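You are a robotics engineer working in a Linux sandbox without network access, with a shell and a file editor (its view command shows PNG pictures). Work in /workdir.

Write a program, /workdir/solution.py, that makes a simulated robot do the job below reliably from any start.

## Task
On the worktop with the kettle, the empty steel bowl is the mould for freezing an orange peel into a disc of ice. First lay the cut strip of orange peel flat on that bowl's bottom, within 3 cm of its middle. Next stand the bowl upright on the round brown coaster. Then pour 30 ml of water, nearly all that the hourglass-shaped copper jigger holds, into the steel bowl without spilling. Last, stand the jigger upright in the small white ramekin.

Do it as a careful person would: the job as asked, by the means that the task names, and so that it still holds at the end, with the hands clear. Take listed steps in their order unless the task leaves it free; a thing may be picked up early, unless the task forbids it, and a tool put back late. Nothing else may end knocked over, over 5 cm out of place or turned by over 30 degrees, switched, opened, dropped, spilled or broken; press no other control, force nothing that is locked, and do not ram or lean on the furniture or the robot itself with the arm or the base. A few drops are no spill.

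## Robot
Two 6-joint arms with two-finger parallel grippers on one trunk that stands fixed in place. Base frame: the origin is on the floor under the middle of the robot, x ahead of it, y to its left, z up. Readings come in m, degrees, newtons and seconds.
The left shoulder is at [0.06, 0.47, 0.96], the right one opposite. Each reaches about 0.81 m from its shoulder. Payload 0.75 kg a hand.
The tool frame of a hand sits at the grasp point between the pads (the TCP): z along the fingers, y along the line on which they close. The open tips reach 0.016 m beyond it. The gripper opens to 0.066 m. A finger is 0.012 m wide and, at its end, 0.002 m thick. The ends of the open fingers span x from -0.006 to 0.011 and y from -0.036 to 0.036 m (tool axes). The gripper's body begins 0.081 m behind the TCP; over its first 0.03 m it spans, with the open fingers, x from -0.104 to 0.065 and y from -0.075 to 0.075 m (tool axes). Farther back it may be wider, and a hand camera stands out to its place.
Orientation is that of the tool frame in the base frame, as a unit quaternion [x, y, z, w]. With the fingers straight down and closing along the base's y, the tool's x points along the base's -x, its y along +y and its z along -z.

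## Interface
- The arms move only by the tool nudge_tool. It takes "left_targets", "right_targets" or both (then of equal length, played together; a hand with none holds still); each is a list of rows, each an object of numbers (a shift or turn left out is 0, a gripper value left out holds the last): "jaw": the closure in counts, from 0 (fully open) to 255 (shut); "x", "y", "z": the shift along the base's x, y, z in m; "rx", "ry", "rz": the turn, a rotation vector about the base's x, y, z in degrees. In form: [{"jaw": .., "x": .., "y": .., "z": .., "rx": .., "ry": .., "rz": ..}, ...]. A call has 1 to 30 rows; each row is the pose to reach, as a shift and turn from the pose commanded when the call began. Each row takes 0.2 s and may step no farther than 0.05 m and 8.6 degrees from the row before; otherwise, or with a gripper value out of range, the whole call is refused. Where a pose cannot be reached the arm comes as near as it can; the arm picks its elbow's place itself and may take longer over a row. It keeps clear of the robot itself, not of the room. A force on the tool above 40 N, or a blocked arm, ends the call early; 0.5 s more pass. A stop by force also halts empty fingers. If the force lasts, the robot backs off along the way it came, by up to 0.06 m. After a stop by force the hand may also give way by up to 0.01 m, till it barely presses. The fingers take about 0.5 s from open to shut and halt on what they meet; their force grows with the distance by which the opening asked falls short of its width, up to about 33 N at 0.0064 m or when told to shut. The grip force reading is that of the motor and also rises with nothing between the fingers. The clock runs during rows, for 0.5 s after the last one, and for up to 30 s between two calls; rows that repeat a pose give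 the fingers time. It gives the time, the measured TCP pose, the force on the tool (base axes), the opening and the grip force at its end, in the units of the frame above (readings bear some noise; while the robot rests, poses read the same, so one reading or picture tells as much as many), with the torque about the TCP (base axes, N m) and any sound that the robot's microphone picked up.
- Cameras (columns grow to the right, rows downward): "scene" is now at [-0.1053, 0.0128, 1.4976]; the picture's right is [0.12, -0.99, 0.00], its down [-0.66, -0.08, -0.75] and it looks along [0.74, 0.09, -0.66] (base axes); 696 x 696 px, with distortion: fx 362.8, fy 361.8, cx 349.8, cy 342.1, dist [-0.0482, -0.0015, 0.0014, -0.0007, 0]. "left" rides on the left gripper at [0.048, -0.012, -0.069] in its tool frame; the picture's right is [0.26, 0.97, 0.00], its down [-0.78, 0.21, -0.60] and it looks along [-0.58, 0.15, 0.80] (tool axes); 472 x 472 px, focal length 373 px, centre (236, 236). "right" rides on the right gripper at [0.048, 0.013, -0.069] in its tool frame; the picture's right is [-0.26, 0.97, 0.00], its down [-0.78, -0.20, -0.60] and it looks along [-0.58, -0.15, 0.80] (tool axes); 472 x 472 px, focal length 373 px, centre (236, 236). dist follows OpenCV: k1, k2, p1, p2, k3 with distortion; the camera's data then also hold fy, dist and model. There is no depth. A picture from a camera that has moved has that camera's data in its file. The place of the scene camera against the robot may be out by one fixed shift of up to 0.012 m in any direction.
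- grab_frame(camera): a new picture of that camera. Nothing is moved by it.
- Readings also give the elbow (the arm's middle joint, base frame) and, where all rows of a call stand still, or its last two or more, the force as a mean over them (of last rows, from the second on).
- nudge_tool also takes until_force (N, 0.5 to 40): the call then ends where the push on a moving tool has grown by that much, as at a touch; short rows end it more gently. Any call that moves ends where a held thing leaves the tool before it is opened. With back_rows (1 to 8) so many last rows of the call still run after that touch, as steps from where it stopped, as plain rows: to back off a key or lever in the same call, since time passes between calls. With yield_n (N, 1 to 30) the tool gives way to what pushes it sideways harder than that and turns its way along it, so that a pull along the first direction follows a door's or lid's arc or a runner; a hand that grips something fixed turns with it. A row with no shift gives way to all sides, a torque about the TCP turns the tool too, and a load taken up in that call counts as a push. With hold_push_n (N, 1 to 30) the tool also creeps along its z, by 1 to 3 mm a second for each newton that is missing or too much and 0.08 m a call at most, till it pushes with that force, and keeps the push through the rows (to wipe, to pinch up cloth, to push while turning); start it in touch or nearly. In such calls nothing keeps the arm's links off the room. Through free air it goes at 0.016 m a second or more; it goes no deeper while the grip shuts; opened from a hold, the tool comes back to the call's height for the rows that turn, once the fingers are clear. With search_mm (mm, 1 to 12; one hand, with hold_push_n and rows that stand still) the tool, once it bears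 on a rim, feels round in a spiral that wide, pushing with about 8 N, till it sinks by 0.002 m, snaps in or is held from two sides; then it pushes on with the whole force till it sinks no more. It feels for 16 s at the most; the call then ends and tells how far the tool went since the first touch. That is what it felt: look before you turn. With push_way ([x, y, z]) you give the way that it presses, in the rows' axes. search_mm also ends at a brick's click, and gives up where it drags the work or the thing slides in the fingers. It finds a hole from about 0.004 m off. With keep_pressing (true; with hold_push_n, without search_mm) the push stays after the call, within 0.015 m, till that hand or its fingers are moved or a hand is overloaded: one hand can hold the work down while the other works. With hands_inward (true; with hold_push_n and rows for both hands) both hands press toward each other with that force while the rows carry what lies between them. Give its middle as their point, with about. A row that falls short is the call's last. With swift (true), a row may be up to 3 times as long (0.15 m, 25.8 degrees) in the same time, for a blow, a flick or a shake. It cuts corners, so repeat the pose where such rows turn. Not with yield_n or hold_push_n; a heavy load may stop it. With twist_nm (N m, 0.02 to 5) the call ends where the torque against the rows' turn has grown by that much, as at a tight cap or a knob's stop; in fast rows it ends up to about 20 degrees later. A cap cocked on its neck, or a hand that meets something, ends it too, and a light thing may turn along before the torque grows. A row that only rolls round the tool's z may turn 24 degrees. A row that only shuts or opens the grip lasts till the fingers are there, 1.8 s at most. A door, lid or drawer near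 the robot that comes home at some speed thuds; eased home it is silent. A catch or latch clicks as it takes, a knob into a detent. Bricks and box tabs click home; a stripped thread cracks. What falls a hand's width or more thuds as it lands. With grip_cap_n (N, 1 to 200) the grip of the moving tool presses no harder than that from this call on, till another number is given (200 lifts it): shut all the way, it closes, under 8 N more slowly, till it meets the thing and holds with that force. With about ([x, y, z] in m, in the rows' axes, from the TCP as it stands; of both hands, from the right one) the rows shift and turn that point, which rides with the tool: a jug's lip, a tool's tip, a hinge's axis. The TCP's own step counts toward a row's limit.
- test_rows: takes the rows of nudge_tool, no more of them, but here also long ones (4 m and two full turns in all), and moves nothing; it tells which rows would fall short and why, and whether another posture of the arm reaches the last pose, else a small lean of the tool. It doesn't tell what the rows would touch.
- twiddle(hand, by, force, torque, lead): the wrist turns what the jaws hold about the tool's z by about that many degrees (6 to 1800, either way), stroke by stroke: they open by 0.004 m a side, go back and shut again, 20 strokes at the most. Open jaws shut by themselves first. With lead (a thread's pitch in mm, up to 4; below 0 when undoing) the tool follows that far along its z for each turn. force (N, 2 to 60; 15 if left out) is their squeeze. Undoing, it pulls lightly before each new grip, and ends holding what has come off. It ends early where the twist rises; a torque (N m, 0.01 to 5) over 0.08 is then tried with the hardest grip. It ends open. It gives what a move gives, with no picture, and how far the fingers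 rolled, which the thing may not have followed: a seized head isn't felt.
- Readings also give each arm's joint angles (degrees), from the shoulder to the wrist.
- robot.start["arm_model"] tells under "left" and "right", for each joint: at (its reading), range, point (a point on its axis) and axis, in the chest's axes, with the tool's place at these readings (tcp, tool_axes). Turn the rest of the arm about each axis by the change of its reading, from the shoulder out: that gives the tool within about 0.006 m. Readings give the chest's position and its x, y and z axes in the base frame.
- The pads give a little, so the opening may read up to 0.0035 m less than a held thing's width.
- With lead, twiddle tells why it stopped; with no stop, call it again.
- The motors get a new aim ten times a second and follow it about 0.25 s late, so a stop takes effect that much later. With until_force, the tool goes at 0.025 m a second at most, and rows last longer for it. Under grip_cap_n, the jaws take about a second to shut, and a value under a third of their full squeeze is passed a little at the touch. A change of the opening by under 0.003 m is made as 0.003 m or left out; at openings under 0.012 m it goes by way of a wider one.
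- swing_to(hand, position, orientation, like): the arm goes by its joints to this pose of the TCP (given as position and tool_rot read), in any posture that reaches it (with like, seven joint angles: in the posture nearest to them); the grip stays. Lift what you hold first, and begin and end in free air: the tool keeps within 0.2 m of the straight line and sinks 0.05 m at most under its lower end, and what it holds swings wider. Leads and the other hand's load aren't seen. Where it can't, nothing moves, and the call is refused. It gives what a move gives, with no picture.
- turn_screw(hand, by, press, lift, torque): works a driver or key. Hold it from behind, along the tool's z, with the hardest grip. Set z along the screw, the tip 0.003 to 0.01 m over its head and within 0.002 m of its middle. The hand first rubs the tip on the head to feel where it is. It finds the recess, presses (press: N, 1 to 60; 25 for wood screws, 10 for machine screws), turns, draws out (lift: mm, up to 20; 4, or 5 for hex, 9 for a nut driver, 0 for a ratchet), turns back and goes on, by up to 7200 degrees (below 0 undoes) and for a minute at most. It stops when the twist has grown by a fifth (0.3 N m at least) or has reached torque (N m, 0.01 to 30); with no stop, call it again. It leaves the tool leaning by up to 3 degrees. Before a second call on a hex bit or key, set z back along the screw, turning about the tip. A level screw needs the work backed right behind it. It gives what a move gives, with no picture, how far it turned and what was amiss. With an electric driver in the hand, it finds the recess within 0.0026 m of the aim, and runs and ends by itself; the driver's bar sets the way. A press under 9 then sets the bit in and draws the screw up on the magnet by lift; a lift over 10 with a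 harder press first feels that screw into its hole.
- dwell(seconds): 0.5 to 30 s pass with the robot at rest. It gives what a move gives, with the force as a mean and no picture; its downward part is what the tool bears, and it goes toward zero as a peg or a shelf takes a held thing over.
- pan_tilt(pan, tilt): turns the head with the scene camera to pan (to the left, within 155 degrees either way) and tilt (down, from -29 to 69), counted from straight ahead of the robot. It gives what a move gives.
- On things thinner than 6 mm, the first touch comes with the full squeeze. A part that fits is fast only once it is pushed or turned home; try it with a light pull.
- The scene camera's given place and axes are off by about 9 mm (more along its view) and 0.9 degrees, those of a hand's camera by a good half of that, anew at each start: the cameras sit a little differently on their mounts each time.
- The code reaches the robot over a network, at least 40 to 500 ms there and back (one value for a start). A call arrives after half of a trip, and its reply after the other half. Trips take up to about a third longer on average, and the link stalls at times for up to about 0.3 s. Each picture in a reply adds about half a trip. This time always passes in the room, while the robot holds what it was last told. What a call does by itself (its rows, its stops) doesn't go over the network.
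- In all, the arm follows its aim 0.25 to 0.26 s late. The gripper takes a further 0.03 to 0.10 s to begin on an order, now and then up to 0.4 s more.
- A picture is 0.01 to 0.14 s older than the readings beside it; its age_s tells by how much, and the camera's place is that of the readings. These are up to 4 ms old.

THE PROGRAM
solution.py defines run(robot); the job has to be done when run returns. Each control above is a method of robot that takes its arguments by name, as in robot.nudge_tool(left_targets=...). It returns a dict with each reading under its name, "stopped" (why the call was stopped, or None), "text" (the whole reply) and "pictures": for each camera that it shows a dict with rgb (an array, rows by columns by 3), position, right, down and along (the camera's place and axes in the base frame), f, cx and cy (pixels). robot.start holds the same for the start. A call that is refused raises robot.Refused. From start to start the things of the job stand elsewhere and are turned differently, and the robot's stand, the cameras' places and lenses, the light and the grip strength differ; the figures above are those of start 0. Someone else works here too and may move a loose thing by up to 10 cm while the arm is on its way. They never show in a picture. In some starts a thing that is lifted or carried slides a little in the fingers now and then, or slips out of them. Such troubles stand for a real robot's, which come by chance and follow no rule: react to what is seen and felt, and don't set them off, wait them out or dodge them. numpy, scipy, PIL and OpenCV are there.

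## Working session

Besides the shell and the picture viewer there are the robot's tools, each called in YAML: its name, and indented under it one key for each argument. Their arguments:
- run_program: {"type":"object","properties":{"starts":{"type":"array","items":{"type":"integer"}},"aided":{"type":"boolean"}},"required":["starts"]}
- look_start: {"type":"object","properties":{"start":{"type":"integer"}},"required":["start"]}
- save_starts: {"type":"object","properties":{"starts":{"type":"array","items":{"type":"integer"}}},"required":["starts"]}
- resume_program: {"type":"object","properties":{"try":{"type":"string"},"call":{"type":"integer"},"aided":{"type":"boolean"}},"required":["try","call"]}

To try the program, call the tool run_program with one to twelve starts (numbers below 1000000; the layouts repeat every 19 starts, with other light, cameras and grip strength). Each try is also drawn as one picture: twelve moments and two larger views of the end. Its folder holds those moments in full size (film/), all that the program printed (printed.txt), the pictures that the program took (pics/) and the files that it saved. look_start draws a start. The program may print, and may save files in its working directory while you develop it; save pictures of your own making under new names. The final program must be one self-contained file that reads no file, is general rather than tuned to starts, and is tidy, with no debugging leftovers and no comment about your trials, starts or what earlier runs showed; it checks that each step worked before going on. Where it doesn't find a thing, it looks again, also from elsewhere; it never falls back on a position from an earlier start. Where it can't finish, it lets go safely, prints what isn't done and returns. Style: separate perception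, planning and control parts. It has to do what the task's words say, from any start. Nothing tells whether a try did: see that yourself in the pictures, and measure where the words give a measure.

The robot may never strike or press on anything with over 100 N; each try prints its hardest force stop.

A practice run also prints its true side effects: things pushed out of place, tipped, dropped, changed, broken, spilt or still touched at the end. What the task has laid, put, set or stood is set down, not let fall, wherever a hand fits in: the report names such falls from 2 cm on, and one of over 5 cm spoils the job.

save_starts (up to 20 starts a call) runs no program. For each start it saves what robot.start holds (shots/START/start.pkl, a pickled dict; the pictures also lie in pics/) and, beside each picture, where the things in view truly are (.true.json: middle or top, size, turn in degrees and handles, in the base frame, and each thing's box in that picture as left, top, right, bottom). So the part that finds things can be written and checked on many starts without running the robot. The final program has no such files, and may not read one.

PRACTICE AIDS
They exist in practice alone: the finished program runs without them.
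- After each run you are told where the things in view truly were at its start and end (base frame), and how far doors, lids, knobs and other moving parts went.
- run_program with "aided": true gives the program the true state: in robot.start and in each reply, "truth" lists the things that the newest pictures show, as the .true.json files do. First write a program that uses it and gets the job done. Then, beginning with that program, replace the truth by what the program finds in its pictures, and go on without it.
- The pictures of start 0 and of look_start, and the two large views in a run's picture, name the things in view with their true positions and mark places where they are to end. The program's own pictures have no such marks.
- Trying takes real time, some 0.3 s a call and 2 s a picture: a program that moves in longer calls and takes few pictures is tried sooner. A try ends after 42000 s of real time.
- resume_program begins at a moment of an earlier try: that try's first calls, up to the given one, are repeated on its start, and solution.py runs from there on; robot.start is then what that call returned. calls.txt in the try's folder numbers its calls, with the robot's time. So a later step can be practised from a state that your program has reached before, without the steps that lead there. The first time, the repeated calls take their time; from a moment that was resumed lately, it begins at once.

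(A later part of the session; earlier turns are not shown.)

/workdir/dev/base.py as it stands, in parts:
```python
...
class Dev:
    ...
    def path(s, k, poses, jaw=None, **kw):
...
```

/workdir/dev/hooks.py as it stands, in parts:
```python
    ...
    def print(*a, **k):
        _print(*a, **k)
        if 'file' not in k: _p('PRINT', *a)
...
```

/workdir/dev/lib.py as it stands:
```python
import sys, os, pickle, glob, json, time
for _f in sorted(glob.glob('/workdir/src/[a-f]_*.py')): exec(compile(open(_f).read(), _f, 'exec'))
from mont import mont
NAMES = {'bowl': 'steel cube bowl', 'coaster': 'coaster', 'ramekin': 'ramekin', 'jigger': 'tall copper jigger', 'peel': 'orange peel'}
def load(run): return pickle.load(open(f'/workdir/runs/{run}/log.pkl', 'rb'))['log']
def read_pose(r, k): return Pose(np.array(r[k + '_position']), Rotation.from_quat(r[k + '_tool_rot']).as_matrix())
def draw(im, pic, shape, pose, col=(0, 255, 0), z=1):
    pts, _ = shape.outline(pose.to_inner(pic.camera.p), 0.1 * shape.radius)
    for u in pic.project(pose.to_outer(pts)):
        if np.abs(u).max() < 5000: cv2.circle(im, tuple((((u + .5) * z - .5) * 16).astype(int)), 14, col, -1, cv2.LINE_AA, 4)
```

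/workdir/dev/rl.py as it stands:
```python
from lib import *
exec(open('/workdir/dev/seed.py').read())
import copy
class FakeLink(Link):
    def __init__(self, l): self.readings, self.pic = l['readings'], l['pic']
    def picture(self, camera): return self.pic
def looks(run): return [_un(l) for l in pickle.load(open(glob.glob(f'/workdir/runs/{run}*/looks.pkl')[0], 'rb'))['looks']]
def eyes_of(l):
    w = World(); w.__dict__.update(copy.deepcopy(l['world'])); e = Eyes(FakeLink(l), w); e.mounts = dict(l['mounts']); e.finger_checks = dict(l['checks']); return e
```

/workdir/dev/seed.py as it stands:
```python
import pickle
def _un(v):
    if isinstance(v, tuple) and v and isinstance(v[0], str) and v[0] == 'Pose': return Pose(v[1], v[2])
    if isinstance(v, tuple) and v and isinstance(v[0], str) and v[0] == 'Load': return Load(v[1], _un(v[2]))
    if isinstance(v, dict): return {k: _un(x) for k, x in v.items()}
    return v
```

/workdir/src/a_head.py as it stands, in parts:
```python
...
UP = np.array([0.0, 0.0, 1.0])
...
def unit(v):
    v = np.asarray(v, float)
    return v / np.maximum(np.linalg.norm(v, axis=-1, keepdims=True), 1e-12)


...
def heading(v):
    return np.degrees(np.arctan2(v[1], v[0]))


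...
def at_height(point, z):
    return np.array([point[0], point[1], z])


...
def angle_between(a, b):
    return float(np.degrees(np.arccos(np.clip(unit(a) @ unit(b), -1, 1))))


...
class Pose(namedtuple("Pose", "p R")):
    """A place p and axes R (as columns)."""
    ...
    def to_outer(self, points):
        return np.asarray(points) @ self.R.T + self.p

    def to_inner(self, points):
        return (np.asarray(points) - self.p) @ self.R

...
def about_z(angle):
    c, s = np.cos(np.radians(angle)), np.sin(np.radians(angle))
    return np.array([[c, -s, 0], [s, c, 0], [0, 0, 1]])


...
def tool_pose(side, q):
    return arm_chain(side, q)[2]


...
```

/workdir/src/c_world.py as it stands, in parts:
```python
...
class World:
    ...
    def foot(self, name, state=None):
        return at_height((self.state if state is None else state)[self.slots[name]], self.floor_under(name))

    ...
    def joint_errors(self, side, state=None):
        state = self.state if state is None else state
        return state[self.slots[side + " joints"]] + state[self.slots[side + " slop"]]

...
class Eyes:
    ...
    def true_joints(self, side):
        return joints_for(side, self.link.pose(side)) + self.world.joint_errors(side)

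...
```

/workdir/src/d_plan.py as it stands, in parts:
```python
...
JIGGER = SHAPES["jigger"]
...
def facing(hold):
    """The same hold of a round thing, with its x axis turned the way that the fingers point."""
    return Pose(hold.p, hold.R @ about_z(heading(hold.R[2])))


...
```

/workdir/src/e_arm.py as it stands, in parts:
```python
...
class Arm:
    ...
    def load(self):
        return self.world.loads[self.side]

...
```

run_program:
  starts: [190,191,193,194,195,197,198,199,200,201,203,204]
  aided: true

```text
start 190: the program ran to its end; ended at 285 s after 216 calls; force stops 0; side effects: spilled 6 ml or g; something was spilt; picture: runs/029_start190/film.png
truly, at the start (base frame, m): orange peel middle [0.43, 0.08, 0.914]; steel cube bowl middle [0.507, 0.322, 0.938], turned 59.0 degrees; coaster middle [0.525, 0.093, 0.913], turned 162.0 degrees; tall copper jigger middle [0.505, -0.277, 0.971], turned -52.0 degrees; ramekin middle [0.552, -0.078, 0.933], turned -1.0 degrees; kettle switch middle [0.599, -0.503, 0.948], turned to 0.0 degrees (shut 0.0, open 14.0); kettle lid middle [0.673, -0.421, 1.125], turned to -0.0 degrees (shut 0.0, open 82.0); kettle middle [0.682, -0.448, 1.024], turned -70.0 degrees; kettle base middle [0.671, -0.418, 0.921], turned -70.0 degrees
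truly, at the end (base frame, m): orange peel middle [0.504, 0.088, 0.924]; steel cube bowl middle [0.52, 0.094, 0.944], turned 48.0 degrees; tall copper jigger middle [0.552, -0.074, 0.979], turned -39.0 degrees; ramekin middle [0.552, -0.078, 0.933], turned -1.0 degrees; orange middle [0.761, -0.047, 0.953]; kettle lid middle [0.673, -0.421, 1.125], turned to -0.0 degrees (shut 0.0, open 82.0); orange middle [0.806, -0.111, 0.953]; white fruit bowl middle [0.807, -0.065, 0.934], turned -90.0 degrees; kettle middle [0.682, -0.448, 1.024], turned -70.0 degrees; kettle base middle [0.671, -0.418, 0.921], turned -70.0 degrees; orange middle [0.854, -0.049, 0.953]; top sink run drawer middle [0.574, 0.105, 0.787], slid to 0.0 (shut 0.0, open 0.475); kettle switch middle [0.599, -0.503, 0.948], turned to 0.0 degrees (shut 0.0, open 14.0); tumbler middle [0.834, -0.085, 1.446], turned 30.0 degrees
truly, parts that move: kettle switch turns from 0 (shut) to 14 (open) degrees: 0 at the start, 0 to 0 on the way, 0 at the end; kettle lid turns from 0 (shut) to 82 (open) degrees: -0 at the start, -0 to -0 on the way, -0 at the end; top sink run drawer slides from 0 (shut) to 475 (open) mm: 0 at the start, 0 to 0 on the way, 0 at the end; second sink run drawer slides from 0 (shut) to 475 (open) mm: 0 at the start, 0 to 0 on the way, 0 at the end
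Trouble: the left arm was stopped: stopped in row 3 (left hand): the held thing left the tool; the commanded pose is now the measured one
Trouble: the peel does not lie in the middle of the bowl
water 38.83983390588546
Done.
calls 216 time 284.7 water 38.83983390588546

start 191: the program ran to its end; ended at 219 s after 196 calls; force stops 0; side effects: none; picture: runs/029_start191/film.png
truly, at the start (base frame, m): orange peel middle [0.38, 0.18, 0.914]; steel cube bowl middle [0.559, 0.365, 0.938], turned 94.0 degrees; coaster middle [0.539, 0.169, 0.913], turned 123.0 degrees; tall copper jigger middle [0.314, -0.042, 0.971], turned 5.0 degrees; ramekin middle [0.549, -0.044, 0.933], turned 137.0 degrees; kettle switch middle [0.549, -0.403, 0.948], turned to 0.0 degrees (shut 0.0, open 14.0); kettle lid middle [0.623, -0.321, 1.125], turned to -0.0 degrees (shut 0.0, open 82.0); kettle middle [0.632, -0.348, 1.024], turned -70.0 degrees; kettle base middle [0.621, -0.318, 0.921], turned -70.0 degrees; top sink run drawer middle [0.524, 0.205, 0.787], slid to 0.0 (shut 0.0, open 0.475)
truly, at the end (base frame, m): orange peel middle [0.532, 0.178, 0.924]; steel cube bowl middle [0.538, 0.17, 0.944], turned 78.0 degrees; tall copper jigger middle [0.547, -0.049, 0.979], turned 6.0 degrees; ramekin middle [0.549, -0.044, 0.933], turned 137.0 degrees; orange middle [0.711, 0.053, 0.953]; orange middle [0.756, -0.011, 0.953]; white fruit bowl middle [0.757, 0.035, 0.934], turned -90.0 degrees; kettle lid middle [0.623, -0.321, 1.125], turned to -0.0 degrees (shut 0.0, open 82.0); kettle switch middle [0.549, -0.403, 0.948], turned to 0.0 degrees (shut 0.0, open 14.0); kettle middle [0.632, -0.348, 1.024], turned -70.0 degrees; kettle base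 middle [0.621, -0.318, 0.921], turned -70.0 degrees; top sink run drawer middle [0.524, 0.205, 0.787], slid to 0.0 (shut 0.0, open 0.475); tumbler middle [0.784, 0.015, 1.446], turned 30.0 degrees; tumbler middle [0.778, 0.12, 1.446], turned -10.0 degrees; tall glass middle [0.778, -0.12, 1.475], turned -90.0 degrees
truly, parts that move: kettle switch turns from 0 (shut) to 14 (open) degrees: 0 at the start, 0 to 0 on the way, 0 at the end; kettle lid turns from 0 (shut) to 82 (open) degrees: -0 at the start, -0 to -0 on the way, -0 at the end; top sink run drawer slides from 0 (shut) to 475 (open) mm: 0 at the start, 0 to 0 on the way, 0 at the end; second sink run drawer slides from 0 (shut) to 475 (open) mm: 0 at the start, 0 to 0 on the way, 0 at the end
water 37.10152498376863
Trouble: the jigger has not met the ramekin's floor
Done.
calls 196 time 218.5 water 37.10152498376863

start 193: the program ran to its end; ended at 212 s after 176 calls; force stops 0; side effects: spilled 13 ml or g; something was spilt; picture: runs/029_start193/film.png
truly, at the start (base frame, m): orange peel middle [0.33, 0.13, 0.914]; steel cube bowl middle [0.559, 0.32, 0.938], turned 36.0 degrees; coaster middle [0.507, 0.085, 0.913], turned -64.0 degrees; tall copper jigger middle [0.383, 0.009, 0.971], turned -66.0 degrees; ramekin middle [0.518, -0.147, 0.933], turned 149.0 degrees; kettle switch middle [0.499, -0.453, 0.948], turned to 0.0 degrees (shut 0.0, open 14.0); kettle lid middle [0.573, -0.371, 1.125], turned to -0.0 degrees (shut 0.0, open 82.0); kettle middle [0.582, -0.398, 1.024], turned -70.0 degrees; kettle base middle [0.571, -0.368, 0.921], turned -70.0 degrees; top sink run drawer middle [0.474, 0.155, 0.787], slid to 0.0 (shut 0.0, open 0.475)
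truly, at the end (base frame, m): orange peel middle [0.507, 0.078, 0.924]; steel cube bowl middle [0.504, 0.08, 0.944], turned 5.0 degrees; tall copper jigger middle [0.523, -0.146, 0.979], turned -93.0 degrees; ramekin middle [0.518, -0.147, 0.933], turned 149.0 degrees; kettle lid middle [0.573, -0.371, 1.125], turned to -0.0 degrees (shut 0.0, open 82.0); kettle middle [0.582, -0.398, 1.024], turned -70.0 degrees; orange middle [0.661, 0.003, 0.953]; kettle base middle [0.571, -0.368, 0.921], turned -70.0 degrees; orange middle [0.706, -0.061, 0.953]; white fruit bowl middle [0.707, -0.015, 0.934], turned -90.0 degrees; orange middle [0.754, 0.001, 0.953]; tall glass middle [0.728, -0.17, 1.475], turned -90.0 degrees; tumbler middle [0.734, -0.035, 1.446], turned 30.0 degrees
truly, parts that move: kettle switch turns from 0 (shut) to 14 (open) degrees: 0 at the start, 0 to 0 on the way, 0 at the end; kettle lid turns from 0 (shut) to 82 (open) degrees: -0 at the start, -0 to -0 on the way, -0 at the end; top sink run drawer slides from 0 (shut) to 475 (open) mm: 0 at the start, 0 to 0 on the way, 0 at the end; second sink run drawer slides from 0 (shut) to 475 (open) mm: 0 at the start, 0 to 0 on the way, 0 at the end; tap lever turns from 0 (shut) to 40 (open) degrees: 0 at the start, 0 to 0 on the way, 0 at the end
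water 37.449096714958465
Done.
calls 176 time 211.8 water 37.449096714958465

start 194: the program ran to its end; ended at 205 s after 170 calls; force stops 0; side effects: none; picture: runs/029_start194/film.png
truly, at the start (base frame, m): orange peel middle [0.33, 0.13, 0.914]; steel cube bowl middle [0.472, 0.373, 0.938], turned -148.0 degrees; coaster middle [0.47, 0.01, 0.913], turned 111.0 degrees; tall copper jigger middle [0.339, 0.005, 0.971], turned -27.0 degrees; ramekin middle [0.514, -0.121, 0.933], turned 93.0 degrees; kettle switch middle [0.499, -0.453, 0.948], turned to 0.0 degrees (shut 0.0, open 14.0); kettle lid middle [0.573, -0.371, 1.125], turned to -0.0 degrees (shut 0.0, open 82.0); kettle middle [0.582, -0.398, 1.024], turned -70.0 degrees; kettle base middle [0.571, -0.368, 0.921], turned -70.0 degrees; top sink run drawer middle [0.474, 0.155, 0.787], slid to 0.0 (shut 0.0, open 0.475)
truly, at the end (base frame, m): orange peel middle [0.474, 0.011, 0.924]; steel cube bowl middle [0.473, 0.013, 0.944], turned 163.0 degrees; tall copper jigger middle [0.518, -0.119, 0.979], turned -40.0 degrees; ramekin middle [0.514, -0.121, 0.933], turned 93.0 degrees; kettle lid middle [0.573, -0.371, 1.125], turned to -0.0 degrees (shut 0.0, open 82.0); orange middle [0.661, 0.003, 0.953]; kettle middle [0.582, -0.398, 1.024], turned -70.0 degrees; orange middle [0.706, -0.061, 0.953]; kettle base middle [0.571, -0.368, 0.921], turned -70.0 degrees; white fruit bowl middle [0.707, -0.015, 0.934], turned -90.0 degrees; kettle switch middle [0.499, -0.453, 0.948], turned to 0.0 degrees (shut 0.0, open 14.0); orange middle [0.754, 0.001, 0.953]; tumbler middle [0.734, -0.035, 1.446], turned 30.0 degrees; tall glass middle [0.728, -0.17, 1.475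], turned -90.0 degrees; tall glass middle [0.723, -0.265, 1.475], turned -60.0 degrees
truly, parts that move: kettle switch turns from 0 (shut) to 14 (open) degrees: 0 at the start, 0 to 0 on the way, 0 at the end; kettle lid turns from 0 (shut) to 82 (open) degrees: -0 at the start, -0 to -0 on the way, -0 at the end; top sink run drawer slides from 0 (shut) to 475 (open) mm: 0 at the start, 0 to 0 on the way, 0 at the end; second sink run drawer slides from 0 (shut) to 475 (open) mm: 0 at the start, 0 to 0 on the way, 0 at the end; tap lever turns from 0 (shut) to 40 (open) degrees: 0 at the start, 0 to 0 on the way, 0 at the end
water 36.30729797357962
Done.
calls 170 time 204.7 water 36.30729797357962

start 195: the program ran to its end; ended at 268 s after 177 calls; force stops 0; side effects: spilled 5 ml or g; something was spilt; picture: runs/029_start195/film.png
truly, at the start (base frame, m): orange peel middle [0.33, 0.13, 0.914]; steel cube bowl middle [0.521, 0.354, 0.938], turned -12.0 degrees; coaster middle [0.338, -0.003, 0.913], turned -153.0 degrees; tall copper jigger middle [0.442, -0.166, 0.971], turned -164.0 degrees; ramekin middle [0.535, -0.116, 0.933], turned -3.0 degrees; kettle switch middle [0.499, -0.453, 0.948], turned to 0.0 degrees (shut 0.0, open 14.0); kettle lid middle [0.573, -0.371, 1.125], turned to -0.0 degrees (shut 0.0, open 82.0); kettle middle [0.582, -0.398, 1.024], turned -70.0 degrees; kettle base middle [0.571, -0.368, 0.921], turned -70.0 degrees; top sink run drawer middle [0.474, 0.155, 0.787], slid to 0.0 (shut 0.0, open 0.475)
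truly, at the end (base frame, m): orange peel middle [0.343, 0.016, 0.924]; steel cube bowl middle [0.339, -0.004, 0.944], turned -65.0 degrees; tall copper jigger middle [0.477, -0.038, 0.979], turned -100.0 degrees; ramekin middle [0.478, -0.041, 0.933], turned -2.0 degrees; orange middle [0.661, 0.003, 0.953]; kettle lid middle [0.573, -0.371, 1.125], turned to -0.0 degrees (shut 0.0, open 82.0); orange middle [0.706, -0.061, 0.953]; white fruit bowl middle [0.707, -0.015, 0.934], turned -90.0 degrees; kettle middle [0.582, -0.398, 1.024], turned -70.0 degrees; orange middle [0.754, 0.001, 0.953]; kettle base middle [0.571, -0.368, 0.921], turned -70.0 degrees; kettle switch middle [0.499, -0.453, 0.948], turned to 0.0 degrees (shut 0.0, open 14.0); tumbler middle [0.734, -0.035, 1.446], turned 30.0 degrees; top sink run drawer middle [0.474, 0.155, 0.787], slid to 0.0 (shut 0.0, open 0.475); tall glass middle [0.728, -0.17, 1.475], turned -90.0 degrees; tumbler middle [0.728, 0.07, 1.446], turned -10.0 degrees
truly, parts that move: kettle switch turns from 0 (shut) to 14 (open) degrees: 0 at the start, 0 to 0 on the way, 0 at the end; kettle lid turns from 0 (shut) to 82 (open) degrees: -0 at the start, -0 to -0 on the way, -0 at the end; top sink run drawer slides from 0 (shut) to 475 (open) mm: 0 at the start, 0 to 0 on the way, 0 at the end; second sink run drawer slides from 0 (shut) to 475 (open) mm: 0 at the start, 0 to 0 on the way, 0 at the end; tap lever turns from 0 (shut) to 40 (open) degrees: 0 at the start, 0 to 0 on the way, 0 at the end
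water 36.99358073257444
Done.
calls 177 time 266.8 water 36.99358073257444

start 197: the program ran to its end; ended at 211 s after 179 calls; force stops 0; side effects: none; picture: runs/029_start197/film.png
truly, at the start (base frame, m): orange peel middle [0.33, 0.08, 0.914]; steel cube bowl middle [0.356, 0.212, 0.938], turned -155.0 degrees; coaster middle [0.464, -0.004, 0.913], turned 12.0 degrees; tall copper jigger middle [0.295, -0.258, 0.971], turned 82.0 degrees; ramekin middle [0.492, -0.164, 0.933], turned -91.0 degrees; kettle lid middle [0.572, -0.421, 1.125], turned to -0.0 degrees (shut 0.0, open 82.0)
truly, at the end (base frame, m): orange peel middle [0.464, -0.003, 0.924]; steel cube bowl middle [0.464, -0.003, 0.944], turned -166.0 degrees; tall copper jigger middle [0.495, -0.162, 0.979], turned 69.0 degrees; ramekin middle [0.492, -0.164, 0.933], turned -91.0 degrees; kettle lid middle [0.572, -0.421, 1.125], turned to -0.0 degrees (shut 0.0, open 82.0); orange middle [0.661, -0.047, 0.953]; orange middle [0.706, -0.112, 0.953]; kettle middle [0.582, -0.448, 1.024], turned -70.0 degrees; kettle base middle [0.571, -0.418, 0.921], turned -70.0 degrees; white fruit bowl middle [0.707, -0.065, 0.934], turned -90.0 degrees; orange middle [0.754, -0.049, 0.953]; top sink run drawer middle [0.474, 0.105, 0.787], slid to 0.0 (shut 0.0, open 0.475); tumbler middle [0.734, -0.085, 1.446], turned 30.0 degrees; tall glass middle [0.728, -0.22, 1.475], turned -90.0 degrees
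truly, parts that move: kettle lid turns from 0 (shut) to 82 (open) degrees: -0 at the start, -0 to -0 on the way, -0 at the end; kettle switch turns from 0 (shut) to 14 (open) degrees: 0 at the start, 0 to 0 on the way, 0 at the end; top sink run drawer slides from 0 (shut) to 475 (open) mm: 0 at the start, 0 to 0 on the way, 0 at the end; second sink run drawer slides from 0 (shut) to 475 (open) mm: 0 at the start, 0 to 0 on the way, 0 at the end
water 36.873170900274985
Done.
calls 179 time 211.1 water 36.873170900274985

start 198: the program ran to its end; ended at 304 s after 219 calls; force stops 0; side effects: none; picture: runs/029_start198/film.png
truly, at the start (base frame, m): orange peel middle [0.33, 0.13, 0.914]; steel cube bowl middle [0.539, 0.376, 0.938], turned -31.0 degrees; coaster middle [0.51, 0.044, 0.913], turned -103.0 degrees; tall copper jigger middle [0.432, -0.12, 0.971], turned -86.0 degrees; ramekin middle [0.554, -0.194, 0.933], turned -178.0 degrees; kettle switch middle [0.499, -0.453, 0.948], turned to 0.0 degrees (shut 0.0, open 14.0); kettle lid middle [0.573, -0.371, 1.125], turned to -0.0 degrees (shut 0.0, open 82.0); kettle middle [0.582, -0.398, 1.024], turned -70.0 degrees; kettle base middle [0.571, -0.368, 0.921], turned -70.0 degrees; top sink run drawer middle [0.474, 0.155, 0.787], slid to 0.0 (shut 0.0, open 0.475)
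truly, at the end (base frame, m): orange peel middle [0.505, 0.053, 0.924]; steel cube bowl middle [0.504, 0.045, 0.944], turned -75.0 degrees; tall copper jigger middle [0.558, -0.195, 0.979], turned -113.0 degrees; ramekin middle [0.554, -0.194, 0.933], turned -178.0 degrees; kettle lid middle [0.573, -0.371, 1.125], turned to -0.0 degrees (shut 0.0, open 82.0); kettle middle [0.582, -0.398, 1.024], turned -70.0 degrees; kettle base middle [0.571, -0.368, 0.921], turned -70.0 degrees; orange middle [0.706, -0.061, 0.953]; orange middle [0.661, 0.003, 0.953]; kettle switch middle [0.499, -0.453, 0.948], turned to 0.0 degrees (shut 0.0, open 14.0); white fruit bowl middle [0.707, -0.015, 0.934], turned -90.0 degrees; orange middle [0.754, 0.001, 0.953]; tall glass middle [0.728, -0.17, 1.475], turned -90.0 degrees; tall glass middle [0.723, -0.265, 1.475], turned -60.0 degrees; kettle base cord middle [0.776, -0.448, 0.946]; tumbler middle [0.734, -0.035, 1.446], turned 30.0 degrees
truly, parts that move: kettle switch turns from 0 (shut) to 14 (open) degrees: 0 at the start, 0 to 0 on the way, 0 at the end; kettle lid turns from 0 (shut) to 82 (open) degrees: -0 at the start, -0 to -0 on the way, -0 at the end; top sink run drawer slides from 0 (shut) to 475 (open) mm: 0 at the start, 0 to 0 on the way, 0 at the end; second sink run drawer slides from 0 (shut) to 475 (open) mm: 0 at the start, 0 to 0 on the way, 0 at the end; tap lever turns from 0 (shut) to 40 (open) degrees: 0 at the start, 0 to 0 on the way, 0 at the end; tap spout turns from 0 (shut) to 60 (open) degrees: 0 at the start, 0 to 0 on the way, 0 at the end
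Trouble: the left arm was stopped: stopped in row 1 (left hand): the held thing left the tool; the commanded pose is now the measured one
Trouble: the peel does not lie in the middle of the bowl
water 36.53204576315733
Done.
calls 219 time 303.7 water 36.53204576315733

start 199: the program ran to its end; ended at 225 s after 206 calls; force stops 0; side effects: none; picture: runs/029_start199/film.png
truly, at the start (base frame, m): orange peel middle [0.33, 0.18, 0.914]; steel cube bowl middle [0.564, 0.301, 0.938], turned 140.0 degrees; coaster middle [0.512, 0.097, 0.913], turned -95.0 degrees; tall copper jigger middle [0.354, -0.038, 0.971], turned -125.0 degrees; ramekin middle [0.484, -0.104, 0.933], turned 88.0 degrees; kettle switch middle [0.499, -0.403, 0.948], turned to 0.0 degrees (shut 0.0, open 14.0); kettle lid middle [0.573, -0.321, 1.125], turned to -0.0 degrees (shut 0.0, open 82.0); kettle middle [0.582, -0.348, 1.024], turned -70.0 degrees; kettle base middle [0.571, -0.318, 0.921], turned -70.0 degrees; top sink run drawer middle [0.474, 0.205, 0.787], slid to 0.0 (shut 0.0, open 0.475); orange middle [0.661, 0.053, 0.953]
truly, at the end (base frame, m): orange peel middle [0.489, 0.096, 0.924]; steel cube bowl middle [0.512, 0.095, 0.944], turned 118.0 degrees; tall copper jigger middle [0.486, -0.101, 0.979], turned -149.0 degrees; ramekin middle [0.484, -0.104, 0.933], turned 88.0 degrees; kettle lid middle [0.573, -0.321, 1.125], turned to -0.0 degrees (shut 0.0, open 82.0); kettle middle [0.582, -0.348, 1.024], turned -70.0 degrees; kettle base middle [0.571, -0.318, 0.921], turned -70.0 degrees; kettle switch middle [0.499, -0.403, 0.948], turned to 0.0 degrees (shut 0.0, open 14.0); orange middle [0.706, -0.011, 0.953]; orange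 middle [0.661, 0.053, 0.953]; white fruit bowl middle [0.707, 0.035, 0.934], turned -90.0 degrees; orange middle [0.754, 0.051, 0.953]; kettle base cord middle [0.776, -0.398, 0.946]; tall glass middle [0.723, -0.215, 1.475], turned -60.0 degrees; tall glass middle [0.728, -0.12, 1.475], turned -90.0 degrees
truly, parts that move: kettle switch turns from 0 (shut) to 14 (open) degrees: 0 at the start, 0 to 0 on the way, 0 at the end; kettle lid turns from 0 (shut) to 82 (open) degrees: -0 at the start, -0 to -0 on the way, -0 at the end; top sink run drawer slides from 0 (shut) to 475 (open) mm: 0 at the start, 0 to 0 on the way, 0 at the end; second sink run drawer slides from 0 (shut) to 475 (open) mm: 0 at the start, 0 to 0 on the way, 0 at the end
Trouble: the peel does not lie in the middle of the bowl
Trouble: the peel does not lie in the middle of the bowl
water 38.139404169637366
Done.
calls 206 time 225.3 water 38.139404169637366

start 200: the program ran to its end; ended at 291 s after 246 calls; force stops 0; side effects: none; picture: runs/029_start200/film.png
truly, at the start (base frame, m): orange peel middle [0.43, 0.18, 0.914]; steel cube bowl middle [0.577, 0.377, 0.938], turned 76.0 degrees; coaster middle [0.486, 0.097, 0.913], turned 136.0 degrees; tall copper jigger middle [0.451, -0.114, 0.971], turned -150.0 degrees; ramekin middle [0.627, -0.104, 0.933], turned -108.0 degrees; kettle switch middle [0.599, -0.403, 0.948], turned to 0.0 degrees (shut 0.0, open 14.0); kettle lid middle [0.673, -0.321, 1.125], turned to -0.0 degrees (shut 0.0, open 82.0); kettle middle [0.682, -0.348, 1.024], turned -70.0 degrees
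truly, at the end (base frame, m): orange peel middle [0.478, 0.1, 0.924]; steel cube bowl middle [0.486, 0.096, 0.944], turned 48.0 degrees; tall copper jigger middle [0.636, -0.106, 0.979], turned -167.0 degrees; ramekin middle [0.627, -0.104, 0.933], turned -108.0 degrees; kettle lid middle [0.673, -0.321, 1.125], turned to -0.0 degrees (shut 0.0, open 82.0); kettle middle [0.682, -0.348, 1.024], turned -70.0 degrees; kettle base middle [0.671, -0.318, 0.921], turned -70.0 degrees; orange middle [0.761, 0.053, 0.953]; orange middle [0.806, -0.011, 0.953]; white fruit bowl middle [0.807, 0.035, 0.934], turned -90.0 degrees; orange middle [0.854, 0.051, 0.953]; tall glass middle [0.828, -0.12, 1.475], turned -90.0 degrees; tumbler middle [0.834, 0.015, 1.446], turned 30.0 degrees; tall glass middle [0.823, -0.215, 1.475], turned -60.0 degrees; kettle base cord middle [0.876, -0.398, 0.946]
truly, parts that move: kettle switch turns from 0 (shut) to 14 (open) degrees: 0 at the start, 0 to 0 on the way, 0 at the end; kettle lid turns from 0 (shut) to 82 (open) degrees: -0 at the start, -0 to -0 on the way, -0 at the end; top sink run drawer slides from 0 (shut) to 475 (open) mm: 0 at the start, 0 to 0 on the way, 0 at the end; second sink run drawer slides from 0 (shut) to 475 (open) mm: 0 at the start, 0 to 0 on the way, 0 at the end
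Trouble: the left arm was stopped: stopped in row 1 (left hand): the held thing left the tool; the commanded pose is now the measured one
Trouble: the left arm was stopped: stopped in row 1 (left hand): the held thing left the tool; the commanded pose is now the measured one
Trouble: the left arm was stopped: stopped in row 3 (left hand): the held thing left the tool; the commanded pose is now the measured one
Trouble: the peel does not lie in the middle of the bowl
water 36.87397442321627
Done.
calls 246 time 290.9 water 36.87397442321627

start 201: the program ran to its end; ended at 235 s after 176 calls; force stops 0; side effects: none; picture: runs/029_start201/film.png
truly, at the start (base frame, m): orange peel middle [0.38, 0.13, 0.914]; steel cube bowl middle [0.562, 0.32, 0.938], turned -31.0 degrees; coaster middle [0.544, 0.067, 0.913], turned 58.0 degrees; tall copper jigger middle [0.478, -0.069, 0.971], turned -121.0 degrees; ramekin middle [0.524, -0.187, 0.933], turned -6.0 degrees; kettle switch middle [0.549, -0.453, 0.948], turned to 0.0 degrees (shut 0.0, open 14.0); kettle lid middle [0.623, -0.371, 1.125], turned to -0.0 degrees (shut 0.0, open 82.0); kettle middle [0.632, -0.398, 1.024], turned -70.0 degrees; kettle base middle [0.621, -0.368, 0.921], turned -70.0 degrees
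truly, at the end (base frame, m): orange peel middle [0.532, 0.083, 0.924]; steel cube bowl middle [0.545, 0.068, 0.944], turned -50.0 degrees; tall copper jigger middle [0.531, -0.183, 0.979], turned -110.0 degrees; ramekin middle [0.524, -0.187, 0.933], turned -6.0 degrees; kettle lid middle [0.623, -0.371, 1.125], turned to -0.0 degrees (shut 0.0, open 82.0); kettle middle [0.632, -0.398, 1.024], turned -70.0 degrees; kettle base middle [0.621, -0.368, 0.921], turned -70.0 degrees; orange middle [0.711, 0.003, 0.953]; orange middle [0.756, -0.061, 0.953]; white fruit bowl middle [0.757, -0.015, 0.934], turned -90.0 degrees; orange middle [0.804, 0.001, 0.953]
truly, parts that move: kettle switch turns from 0 (shut) to 14 (open) degrees: 0 at the start, 0 to 0 on the way, 0 at the end; kettle lid turns from 0 (shut) to 82 (open) degrees: -0 at the start, -0 to -0 on the way, -0 at the end; top sink run drawer slides from 0 (shut) to 475 (open) mm: 0 at the start, 0 to 0 on the way, 0 at the end; second sink run drawer slides from 0 (shut) to 475 (open) mm: 0 at the start, 0 to 0 on the way, 0 at the end
water 36.987548999781566
Done.
calls 176 time 234.8 water 36.987548999781566

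start 203: the program ran to its end; ended at 296 s after 189 calls; force stops 0; side effects: spilled 11 ml or g; something was spilt; picture: runs/029_start203/film.png
truly, at the start (base frame, m): orange peel middle [0.38, 0.13, 0.914]; steel cube bowl middle [0.484, 0.301, 0.938], turned 171.0 degrees; coaster middle [0.428, 0.005, 0.913], turned 142.0 degrees; tall copper jigger middle [0.544, -0.177, 0.971], turned -88.0 degrees; ramekin middle [0.58, -0.083, 0.933], turned -93.0 degrees; kettle lid middle [0.622, -0.371, 1.125], turned to -0.0 degrees (shut 0.0, open 82.0)
truly, at the end (base frame, m): orange peel middle [0.415, 0.029, 0.924]; steel cube bowl middle [0.425, 0.005, 0.944], turned 134.0 degrees; tall copper jigger middle [0.586, -0.084, 0.979], turned -74.0 degrees; ramekin middle [0.58, -0.083, 0.933], turned -93.0 degrees; orange middle [0.711, 0.003, 0.953]; kettle lid middle [0.622, -0.371, 1.125], turned to -0.0 degrees (shut 0.0, open 82.0); orange middle [0.756, -0.062, 0.953]; white fruit bowl middle [0.757, -0.015, 0.934], turned -90.0 degrees; kettle middle [0.632, -0.398, 1.024], turned -70.0 degrees; orange middle [0.804, 0.001, 0.953]; kettle base middle [0.621, -0.368, 0.921], turned -70.0 degrees; kettle switch middle [0.549, -0.453, 0.948], turned to 0.0 degrees (shut 0.0, open 14.0); tumbler middle [0.784, -0.035, 1.446], turned 30.0 degrees; top sink run drawer middle [0.524, 0.155, 0.787], slid to 0.0 (shut 0.0, open 0.475); tall glass middle [0.778, -0.17, 1.475], turned -90.0 degrees; tumbler middle [0.778, 0.07, 1.446], turned -10.0 degrees
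truly, parts that move: kettle lid turns from 0 (shut) to 82 (open) degrees: -0 at the start, -0 to -0 on the way, -0 at the end; kettle switch turns from 0 (shut) to 14 (open) degrees: 0 at the start, 0 to 0 on the way, 0 at the end; top sink run drawer slides from 0 (shut) to 475 (open) mm: 0 at the start, 0 to 0 on the way, 0 at the end; second sink run drawer slides from 0 (shut) to 475 (open) mm: 0 at the start, 0 to 0 on the way, 0 at the end
Trouble: the peel does not lie in the middle of the bowl
water 37.67583383920082
Done.
calls 189 time 295.2 water 37.67583383920082

start 204: the program ran to its end; ended at 273 s after 200 calls; force stops 0; side effects: spilled 21 ml or g; something was spilt; picture: runs/029_start204/film.png
truly, at the start (base frame, m): orange peel middle [0.38, 0.08, 0.914]; steel cube bowl middle [0.421, 0.246, 0.938], turned -16.0 degrees; coaster middle [0.436, -0.01, 0.913], turned 119.0 degrees; tall copper jigger middle [0.463, -0.122, 0.971], turned 110.0 degrees; ramekin middle [0.576, -0.095, 0.933], turned 98.0 degrees; kettle switch middle [0.549, -0.503, 0.948], turned to 0.0 degrees (shut 0.0, open 14.0); kettle lid middle [0.623, -0.421, 1.125], turned to -0.0 degrees (shut 0.0, open 82.0); kettle middle [0.632, -0.448, 1.024], turned -70.0 degrees; kettle base middle [0.621, -0.418, 0.921], turned -70.0 degrees
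truly, at the end (base frame, m): orange peel middle [0.426, -0.014, 0.924]; steel cube bowl middle [0.437, -0.008, 0.944], turned -44.0 degrees; tall copper jigger middle [0.578, -0.093, 0.979], turned 75.0 degrees; ramekin middle [0.576, -0.095, 0.933], turned 98.0 degrees; orange middle [0.711, -0.047, 0.953]; orange middle [0.756, -0.111, 0.953]; white fruit bowl middle [0.757, -0.065, 0.934], turned -90.0 degrees; orange middle [0.804, -0.049, 0.953]; kettle middle [0.632, -0.448, 1.024], turned -70.0 degrees; kettle base middle [0.621, -0.418, 0.921], turned -70.0 degrees; tumbler middle [0.784, -0.085, 1.446], turned 30.0 degrees; kettle switch middle [0.549, -0.503, 0.948], turned to 0.0 degrees (shut 0.0, open 14.0); top sink run drawer middle [0.524, 0.105, 0.787], slid to 0.0 (shut 0.0, open 0.475); tall glass middle [0.778, -0.22, 1.475], turned -90.0 degrees; tumbler middle [0.778, 0.02, 1.446], turned -10.0 degrees; tall glass middle [0.773, -0.315, 1.475], turned -60.0 degrees
truly, parts that move: kettle switch turns from 0 (shut) to 14 (open) degrees: 0 at the start, 0 to 0 on the way, 0 at the end; kettle lid turns from 0 (shut) to 82 (open) degrees: -0 at the start, -0 to -0 on the way, -0 at the end; top sink run drawer slides from 0 (shut) to 475 (open) mm: 0 at the start, 0 to 0 on the way, 0 at the end; second sink run drawer slides from 0 (shut) to 475 (open) mm: 0 at the start, 0 to 0 on the way, 0 at the end
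Trouble: the left arm was stopped: stopped in row 8 (left hand): the held thing left the tool; the commanded pose is now the measured one
water 37.67583383920082
Done.
calls 200 time 272.1 water 37.67583383920082
```

```bash
cd /workdir; ls -la --time-style=full-iso runs/029*/dev.txt | cut -c25-
```

```text
 13752 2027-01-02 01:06:38.613213680 +0000 runs/029_start190/dev.txt
 10649 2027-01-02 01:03:03.701205825 +0000 runs/029_start191/dev.txt
 10441 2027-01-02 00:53:49.249185560 +0000 runs/029_start193/dev.txt
  9996 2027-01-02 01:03:20.729206448 +0000 runs/029_start194/dev.txt
 11149 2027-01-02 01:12:52.425227343 +0000 runs/029_start195/dev.txt
 10462 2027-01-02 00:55:13.729188648 +0000 runs/029_start197/dev.txt
 13027 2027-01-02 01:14:43.821231414 +0000 runs/029_start198/dev.txt
 12907 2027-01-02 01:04:47.153209606 +0000 runs/029_start199/dev.txt
 15733 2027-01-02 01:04:16.785208496 +0000 runs/029_start200/dev.txt
 10503 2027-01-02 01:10:02.113221118 +0000 runs/029_start201/dev.txt
 11885 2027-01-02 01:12:02.869225531 +0000 runs/029_start203/dev.txt
 12563 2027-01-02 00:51:07.073179633 +0000 runs/029_start204/dev.txt
```

```bash
cd /workdir/dev; cat > t3.py <<'EOF'
from rl import *
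np.set_printoptions(suppress=True, linewidth=220, precision=0)
SP = {190: 6, 193: 13, 195: 5, 203: 11, 204: 21}
for f in sorted(glob.glob('../runs/026_start1[01][16]') + glob.glob('../runs/029*')):
    run = os.path.basename(f); D = pickle.load(open(f + '/looks.pkl', 'rb')); L = [_un(l) for l in D['looks']]
    held = [l for l in L if l['world']['loads']['right'] and l['world']['loads']['right'].name == 'jigger']
    pre = [l for l in held if 'bowl' in l['wanted']][-1]; post = [l for l in held if 'ramekin' in l['wanted']][0]
    e = eyes_of(pre); w = e.world; load = w.loads['right']; b = w.foot('bowl'); T = pre['truth']
    M = [m for m in D['moves'] if pre['call'] < m[0] < post['call']]
    J = [tool_pose('right', m[4] + w.joint_errors('right')) @ facing(load.pose) for m in M]
    tilts = [angle_between(j.R[:, 2], UP) for j in J]; j = J[int(np.argmax(tilts))]
    d = unit(at_height(j.R[:, 2], 0)); lip = j.to_outer(UP * JIGGER.height + JIGGER.radius * unit(at_height(j.R.T @ -UP, 0))) - b
    J0 = tool_pose('right', e.true_joints('right')); way = (heading(d) - heading(J0.R[:, 2]) + 180) % 360 - 180
    pk = T['orange peel']; pc = np.array(pk['centre']) - T['steel cube bowl']['centre']; co = np.array(pk['corners']) - T['steel cube bowl']['centre']
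    F = Pose(np.zeros(3), about_z(heading(d)))
    pe = L[-1]['truth']['orange peel']; pe = np.array(pe['centre']) - L[-1]['truth']['steel cube bowl']['centre']
    print(run[-3:], 'SP%3s' % SP.get(int(run[-3:]), ''), 'way %4.0f' % way, 'tilt', np.array(tilts[:3]), 'lip', F.to_inner(lip) * 1000, 'peel', F.to_inner(pc)[:2] * 1000, 'end', F.to_inner(pe)[:2] * 1000, 'corn', (F.to_inner(co)[:, :2] * 1000).ravel(), 'top %.3f' % pk['top_z'], 'T %.0f' % (L[-1]['readings']['time'] - pre['readings']['time']))
EOF
python3 t3.py; cd ..; python3 - <<'EOF'
import cv2, glob, numpy as np, sys
sys.path.insert(0,'dev')
ims=[]
for s in (190,193,195,203,204,191,194,198):
    fs = sorted(glob.glob(f'runs/029_start{s}/pics/*scene.png'))
    im = cv2.imread(fs[-1])[200:400, 215:465]; im = cv2.resize(im, None, fx=1.9, fy=1.9, interpolation=cv2.INTER_CUBIC); cv2.putText(im, str(s), (5,20), 0, .7, (0,255,0), 2); ims.append(im)
cv2.imwrite('pics/v.png', np.vstack([np.hstack(ims[:4]), np.hstack(ims[4:])]))
EOF
```

```text
Traceback (most recent call last):
  File "/workdir/dev/t3.py", line 5, in <module>
    run = os.path.basename(f); D = pickle.load(open(f + '/looks.pkl', 'rb')); L = [_un(l) for l in D['looks']]
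                                                                                   ^^^
NameError: name '_un' is not defined. Did you mean: 'run'?
```

View /workdir/pics/v.png

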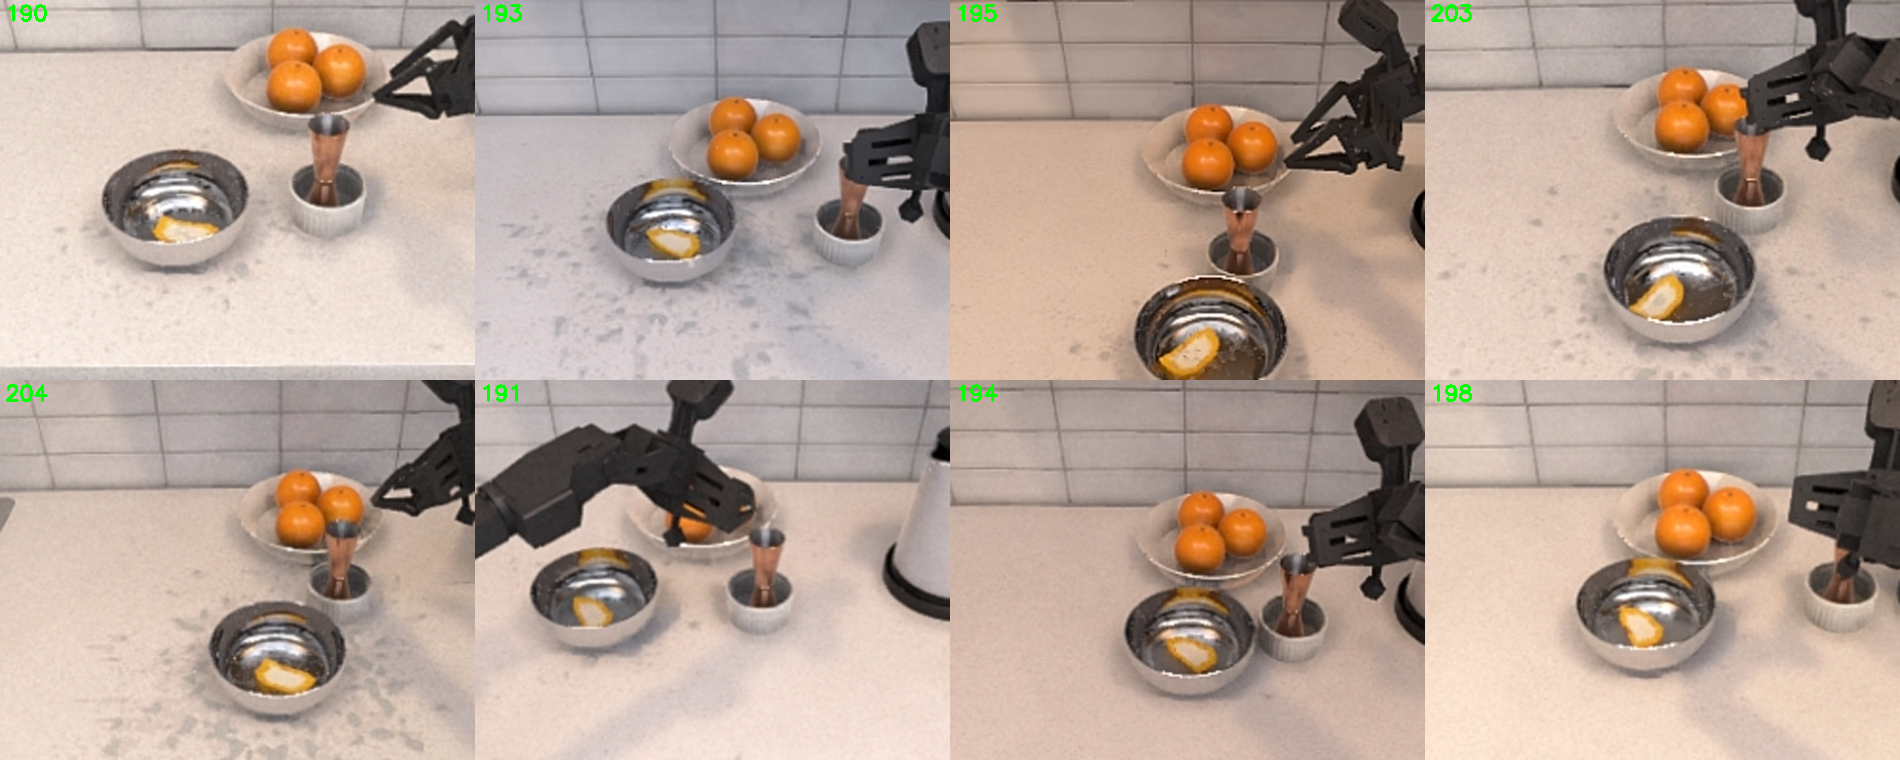

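```bash
cd /workdir/dev; sed -i '1s/.*/from rl import *\nfrom rl import _un/' t3.py; sed -i "s/l\['world'\]\['loads'\]\['right'\] and l\['world'\]\['loads'\]\['right'\].name == 'jigger'\]/any(x and x.name == 'jigger' for x in l['world']['loads'].values())]; side = [k for k, x in held[0]['world']['loads'].items() if x][0]/; s/w.loads\['right'\]/w.loads[side]/; s/'right', m\[4\] + w.joint_errors('right')/side, m[4] + w.joint_errors(side)/; s/tool_pose('right', e.true_joints('right'))/tool_pose(side, e.true_joints(side))/" t3.py; python3 t3.py
```

```text
101 SP    way  -61 tilt [73. 52. 17.] lip [-18. -48.  75.] peel [-15.   7.] end [-15.   7.] corn [ 11.  25.  -6.  39. -43.  -8. -12. -20.] top 0.928 T 35
116 SP    way  -63 tilt [74. 53. 16.] lip [-17. -52.  70.] peel [-11.  -6.] end [-12.  -5.] corn [ 19. -14. -18.  21. -42.  -3.   8. -33.] top 0.928 T 32
190 SP  6 way  -90 tilt [72. 52. 17.] lip [-16. -50.  84.] peel [-14.  -9.] end [-14.  -9.] corn [  3.  17. -31.  12. -26. -38.  -5. -41.] top 0.929 T 36
191 SP    way  -66 tilt [74. 53. 17.] lip [-17. -48.  76.] peel [-10.  -2.] end [-10.  -2.] corn [ -0.  27. -21.  29. -26. -30.  -1. -32.] top 0.929 T 56
193 SP 13 way  -61 tilt [73. 52. 17.] lip [-19. -50.  78.] peel [ 3. -0.] end [ 3. -1.] corn [ 22.  24.   2.  32. -20. -22.  14. -26.] top 0.929 T 35
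194 SP    way  -74 tilt [75. 53. 17.] lip [-17. -49.  74.] peel [ 2. -2.] end [ 2. -2.] corn [ 23.  20.   6.  31. -25. -20.   8. -28.] top 0.929 T 34
195 SP  5 way   94 tilt [74. 53. 17.] lip [-18.  49.  84.] peel [ 18. -11.] end [ 17. -11.] corn [ -6. -33.  50. -15.  31.  13. -12. -13.] top 0.929 T 51
197 SP    way  -94 tilt [75. 62. 40.] lip [-24. -49.  92.] peel [0. 0.] end [0. 0.] corn [ 18.  24.  -1.  33. -24. -22.   9. -26.] top 0.929 T 34
198 SP    way  -63 tilt [74. 52. 17.] lip [-16. -50.  75.] peel [-2.  8.] end [-2.  8.] corn [ 26.  19.  14.  37. -33.   1.  -6. -19.] top 0.928 T 39
199 SP    way   78 tilt [73. 52. 17.] lip [-20.  51.  92.] peel [17. 15.] end [17. 15.] corn [-13.   1.  47.   3.  37.  34. -13.  23.] top 0.928 T 32
200 SP    way  -59 tilt [74. 54. 18.] lip [-17. -50.  73.] peel [-8.  3.] end [-8.  3.] corn [ 23.  11. -35.  23. -31. -11.  19. -10.] top 0.928 T 35
201 SP    way  -60 tilt [73. 52. 17.] lip [-17. -48.  83.] peel [-18.   9.] end [-18.   9.] corn [  9.  25.  -6.  41. -47.  -2. -17. -19.] top 0.929 T 39
203 SP 11 way  -65 tilt [74. 51. 16.] lip [-18. -51.  82.] peel [-17.  20.] end [-17.  20.] corn [ 16.  20. -38.  44. -43.  11.   6.  -0.] top 0.929 T 43
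204 SP 21 way   66 tilt [73. 52. 17.] lip [-16.  50.  84.] peel [ 3. 12.] end [ 3. 12.] corn [ -3. -19.  22. -10.   2.  43. -18.  38.] top 0.928 T 38
```

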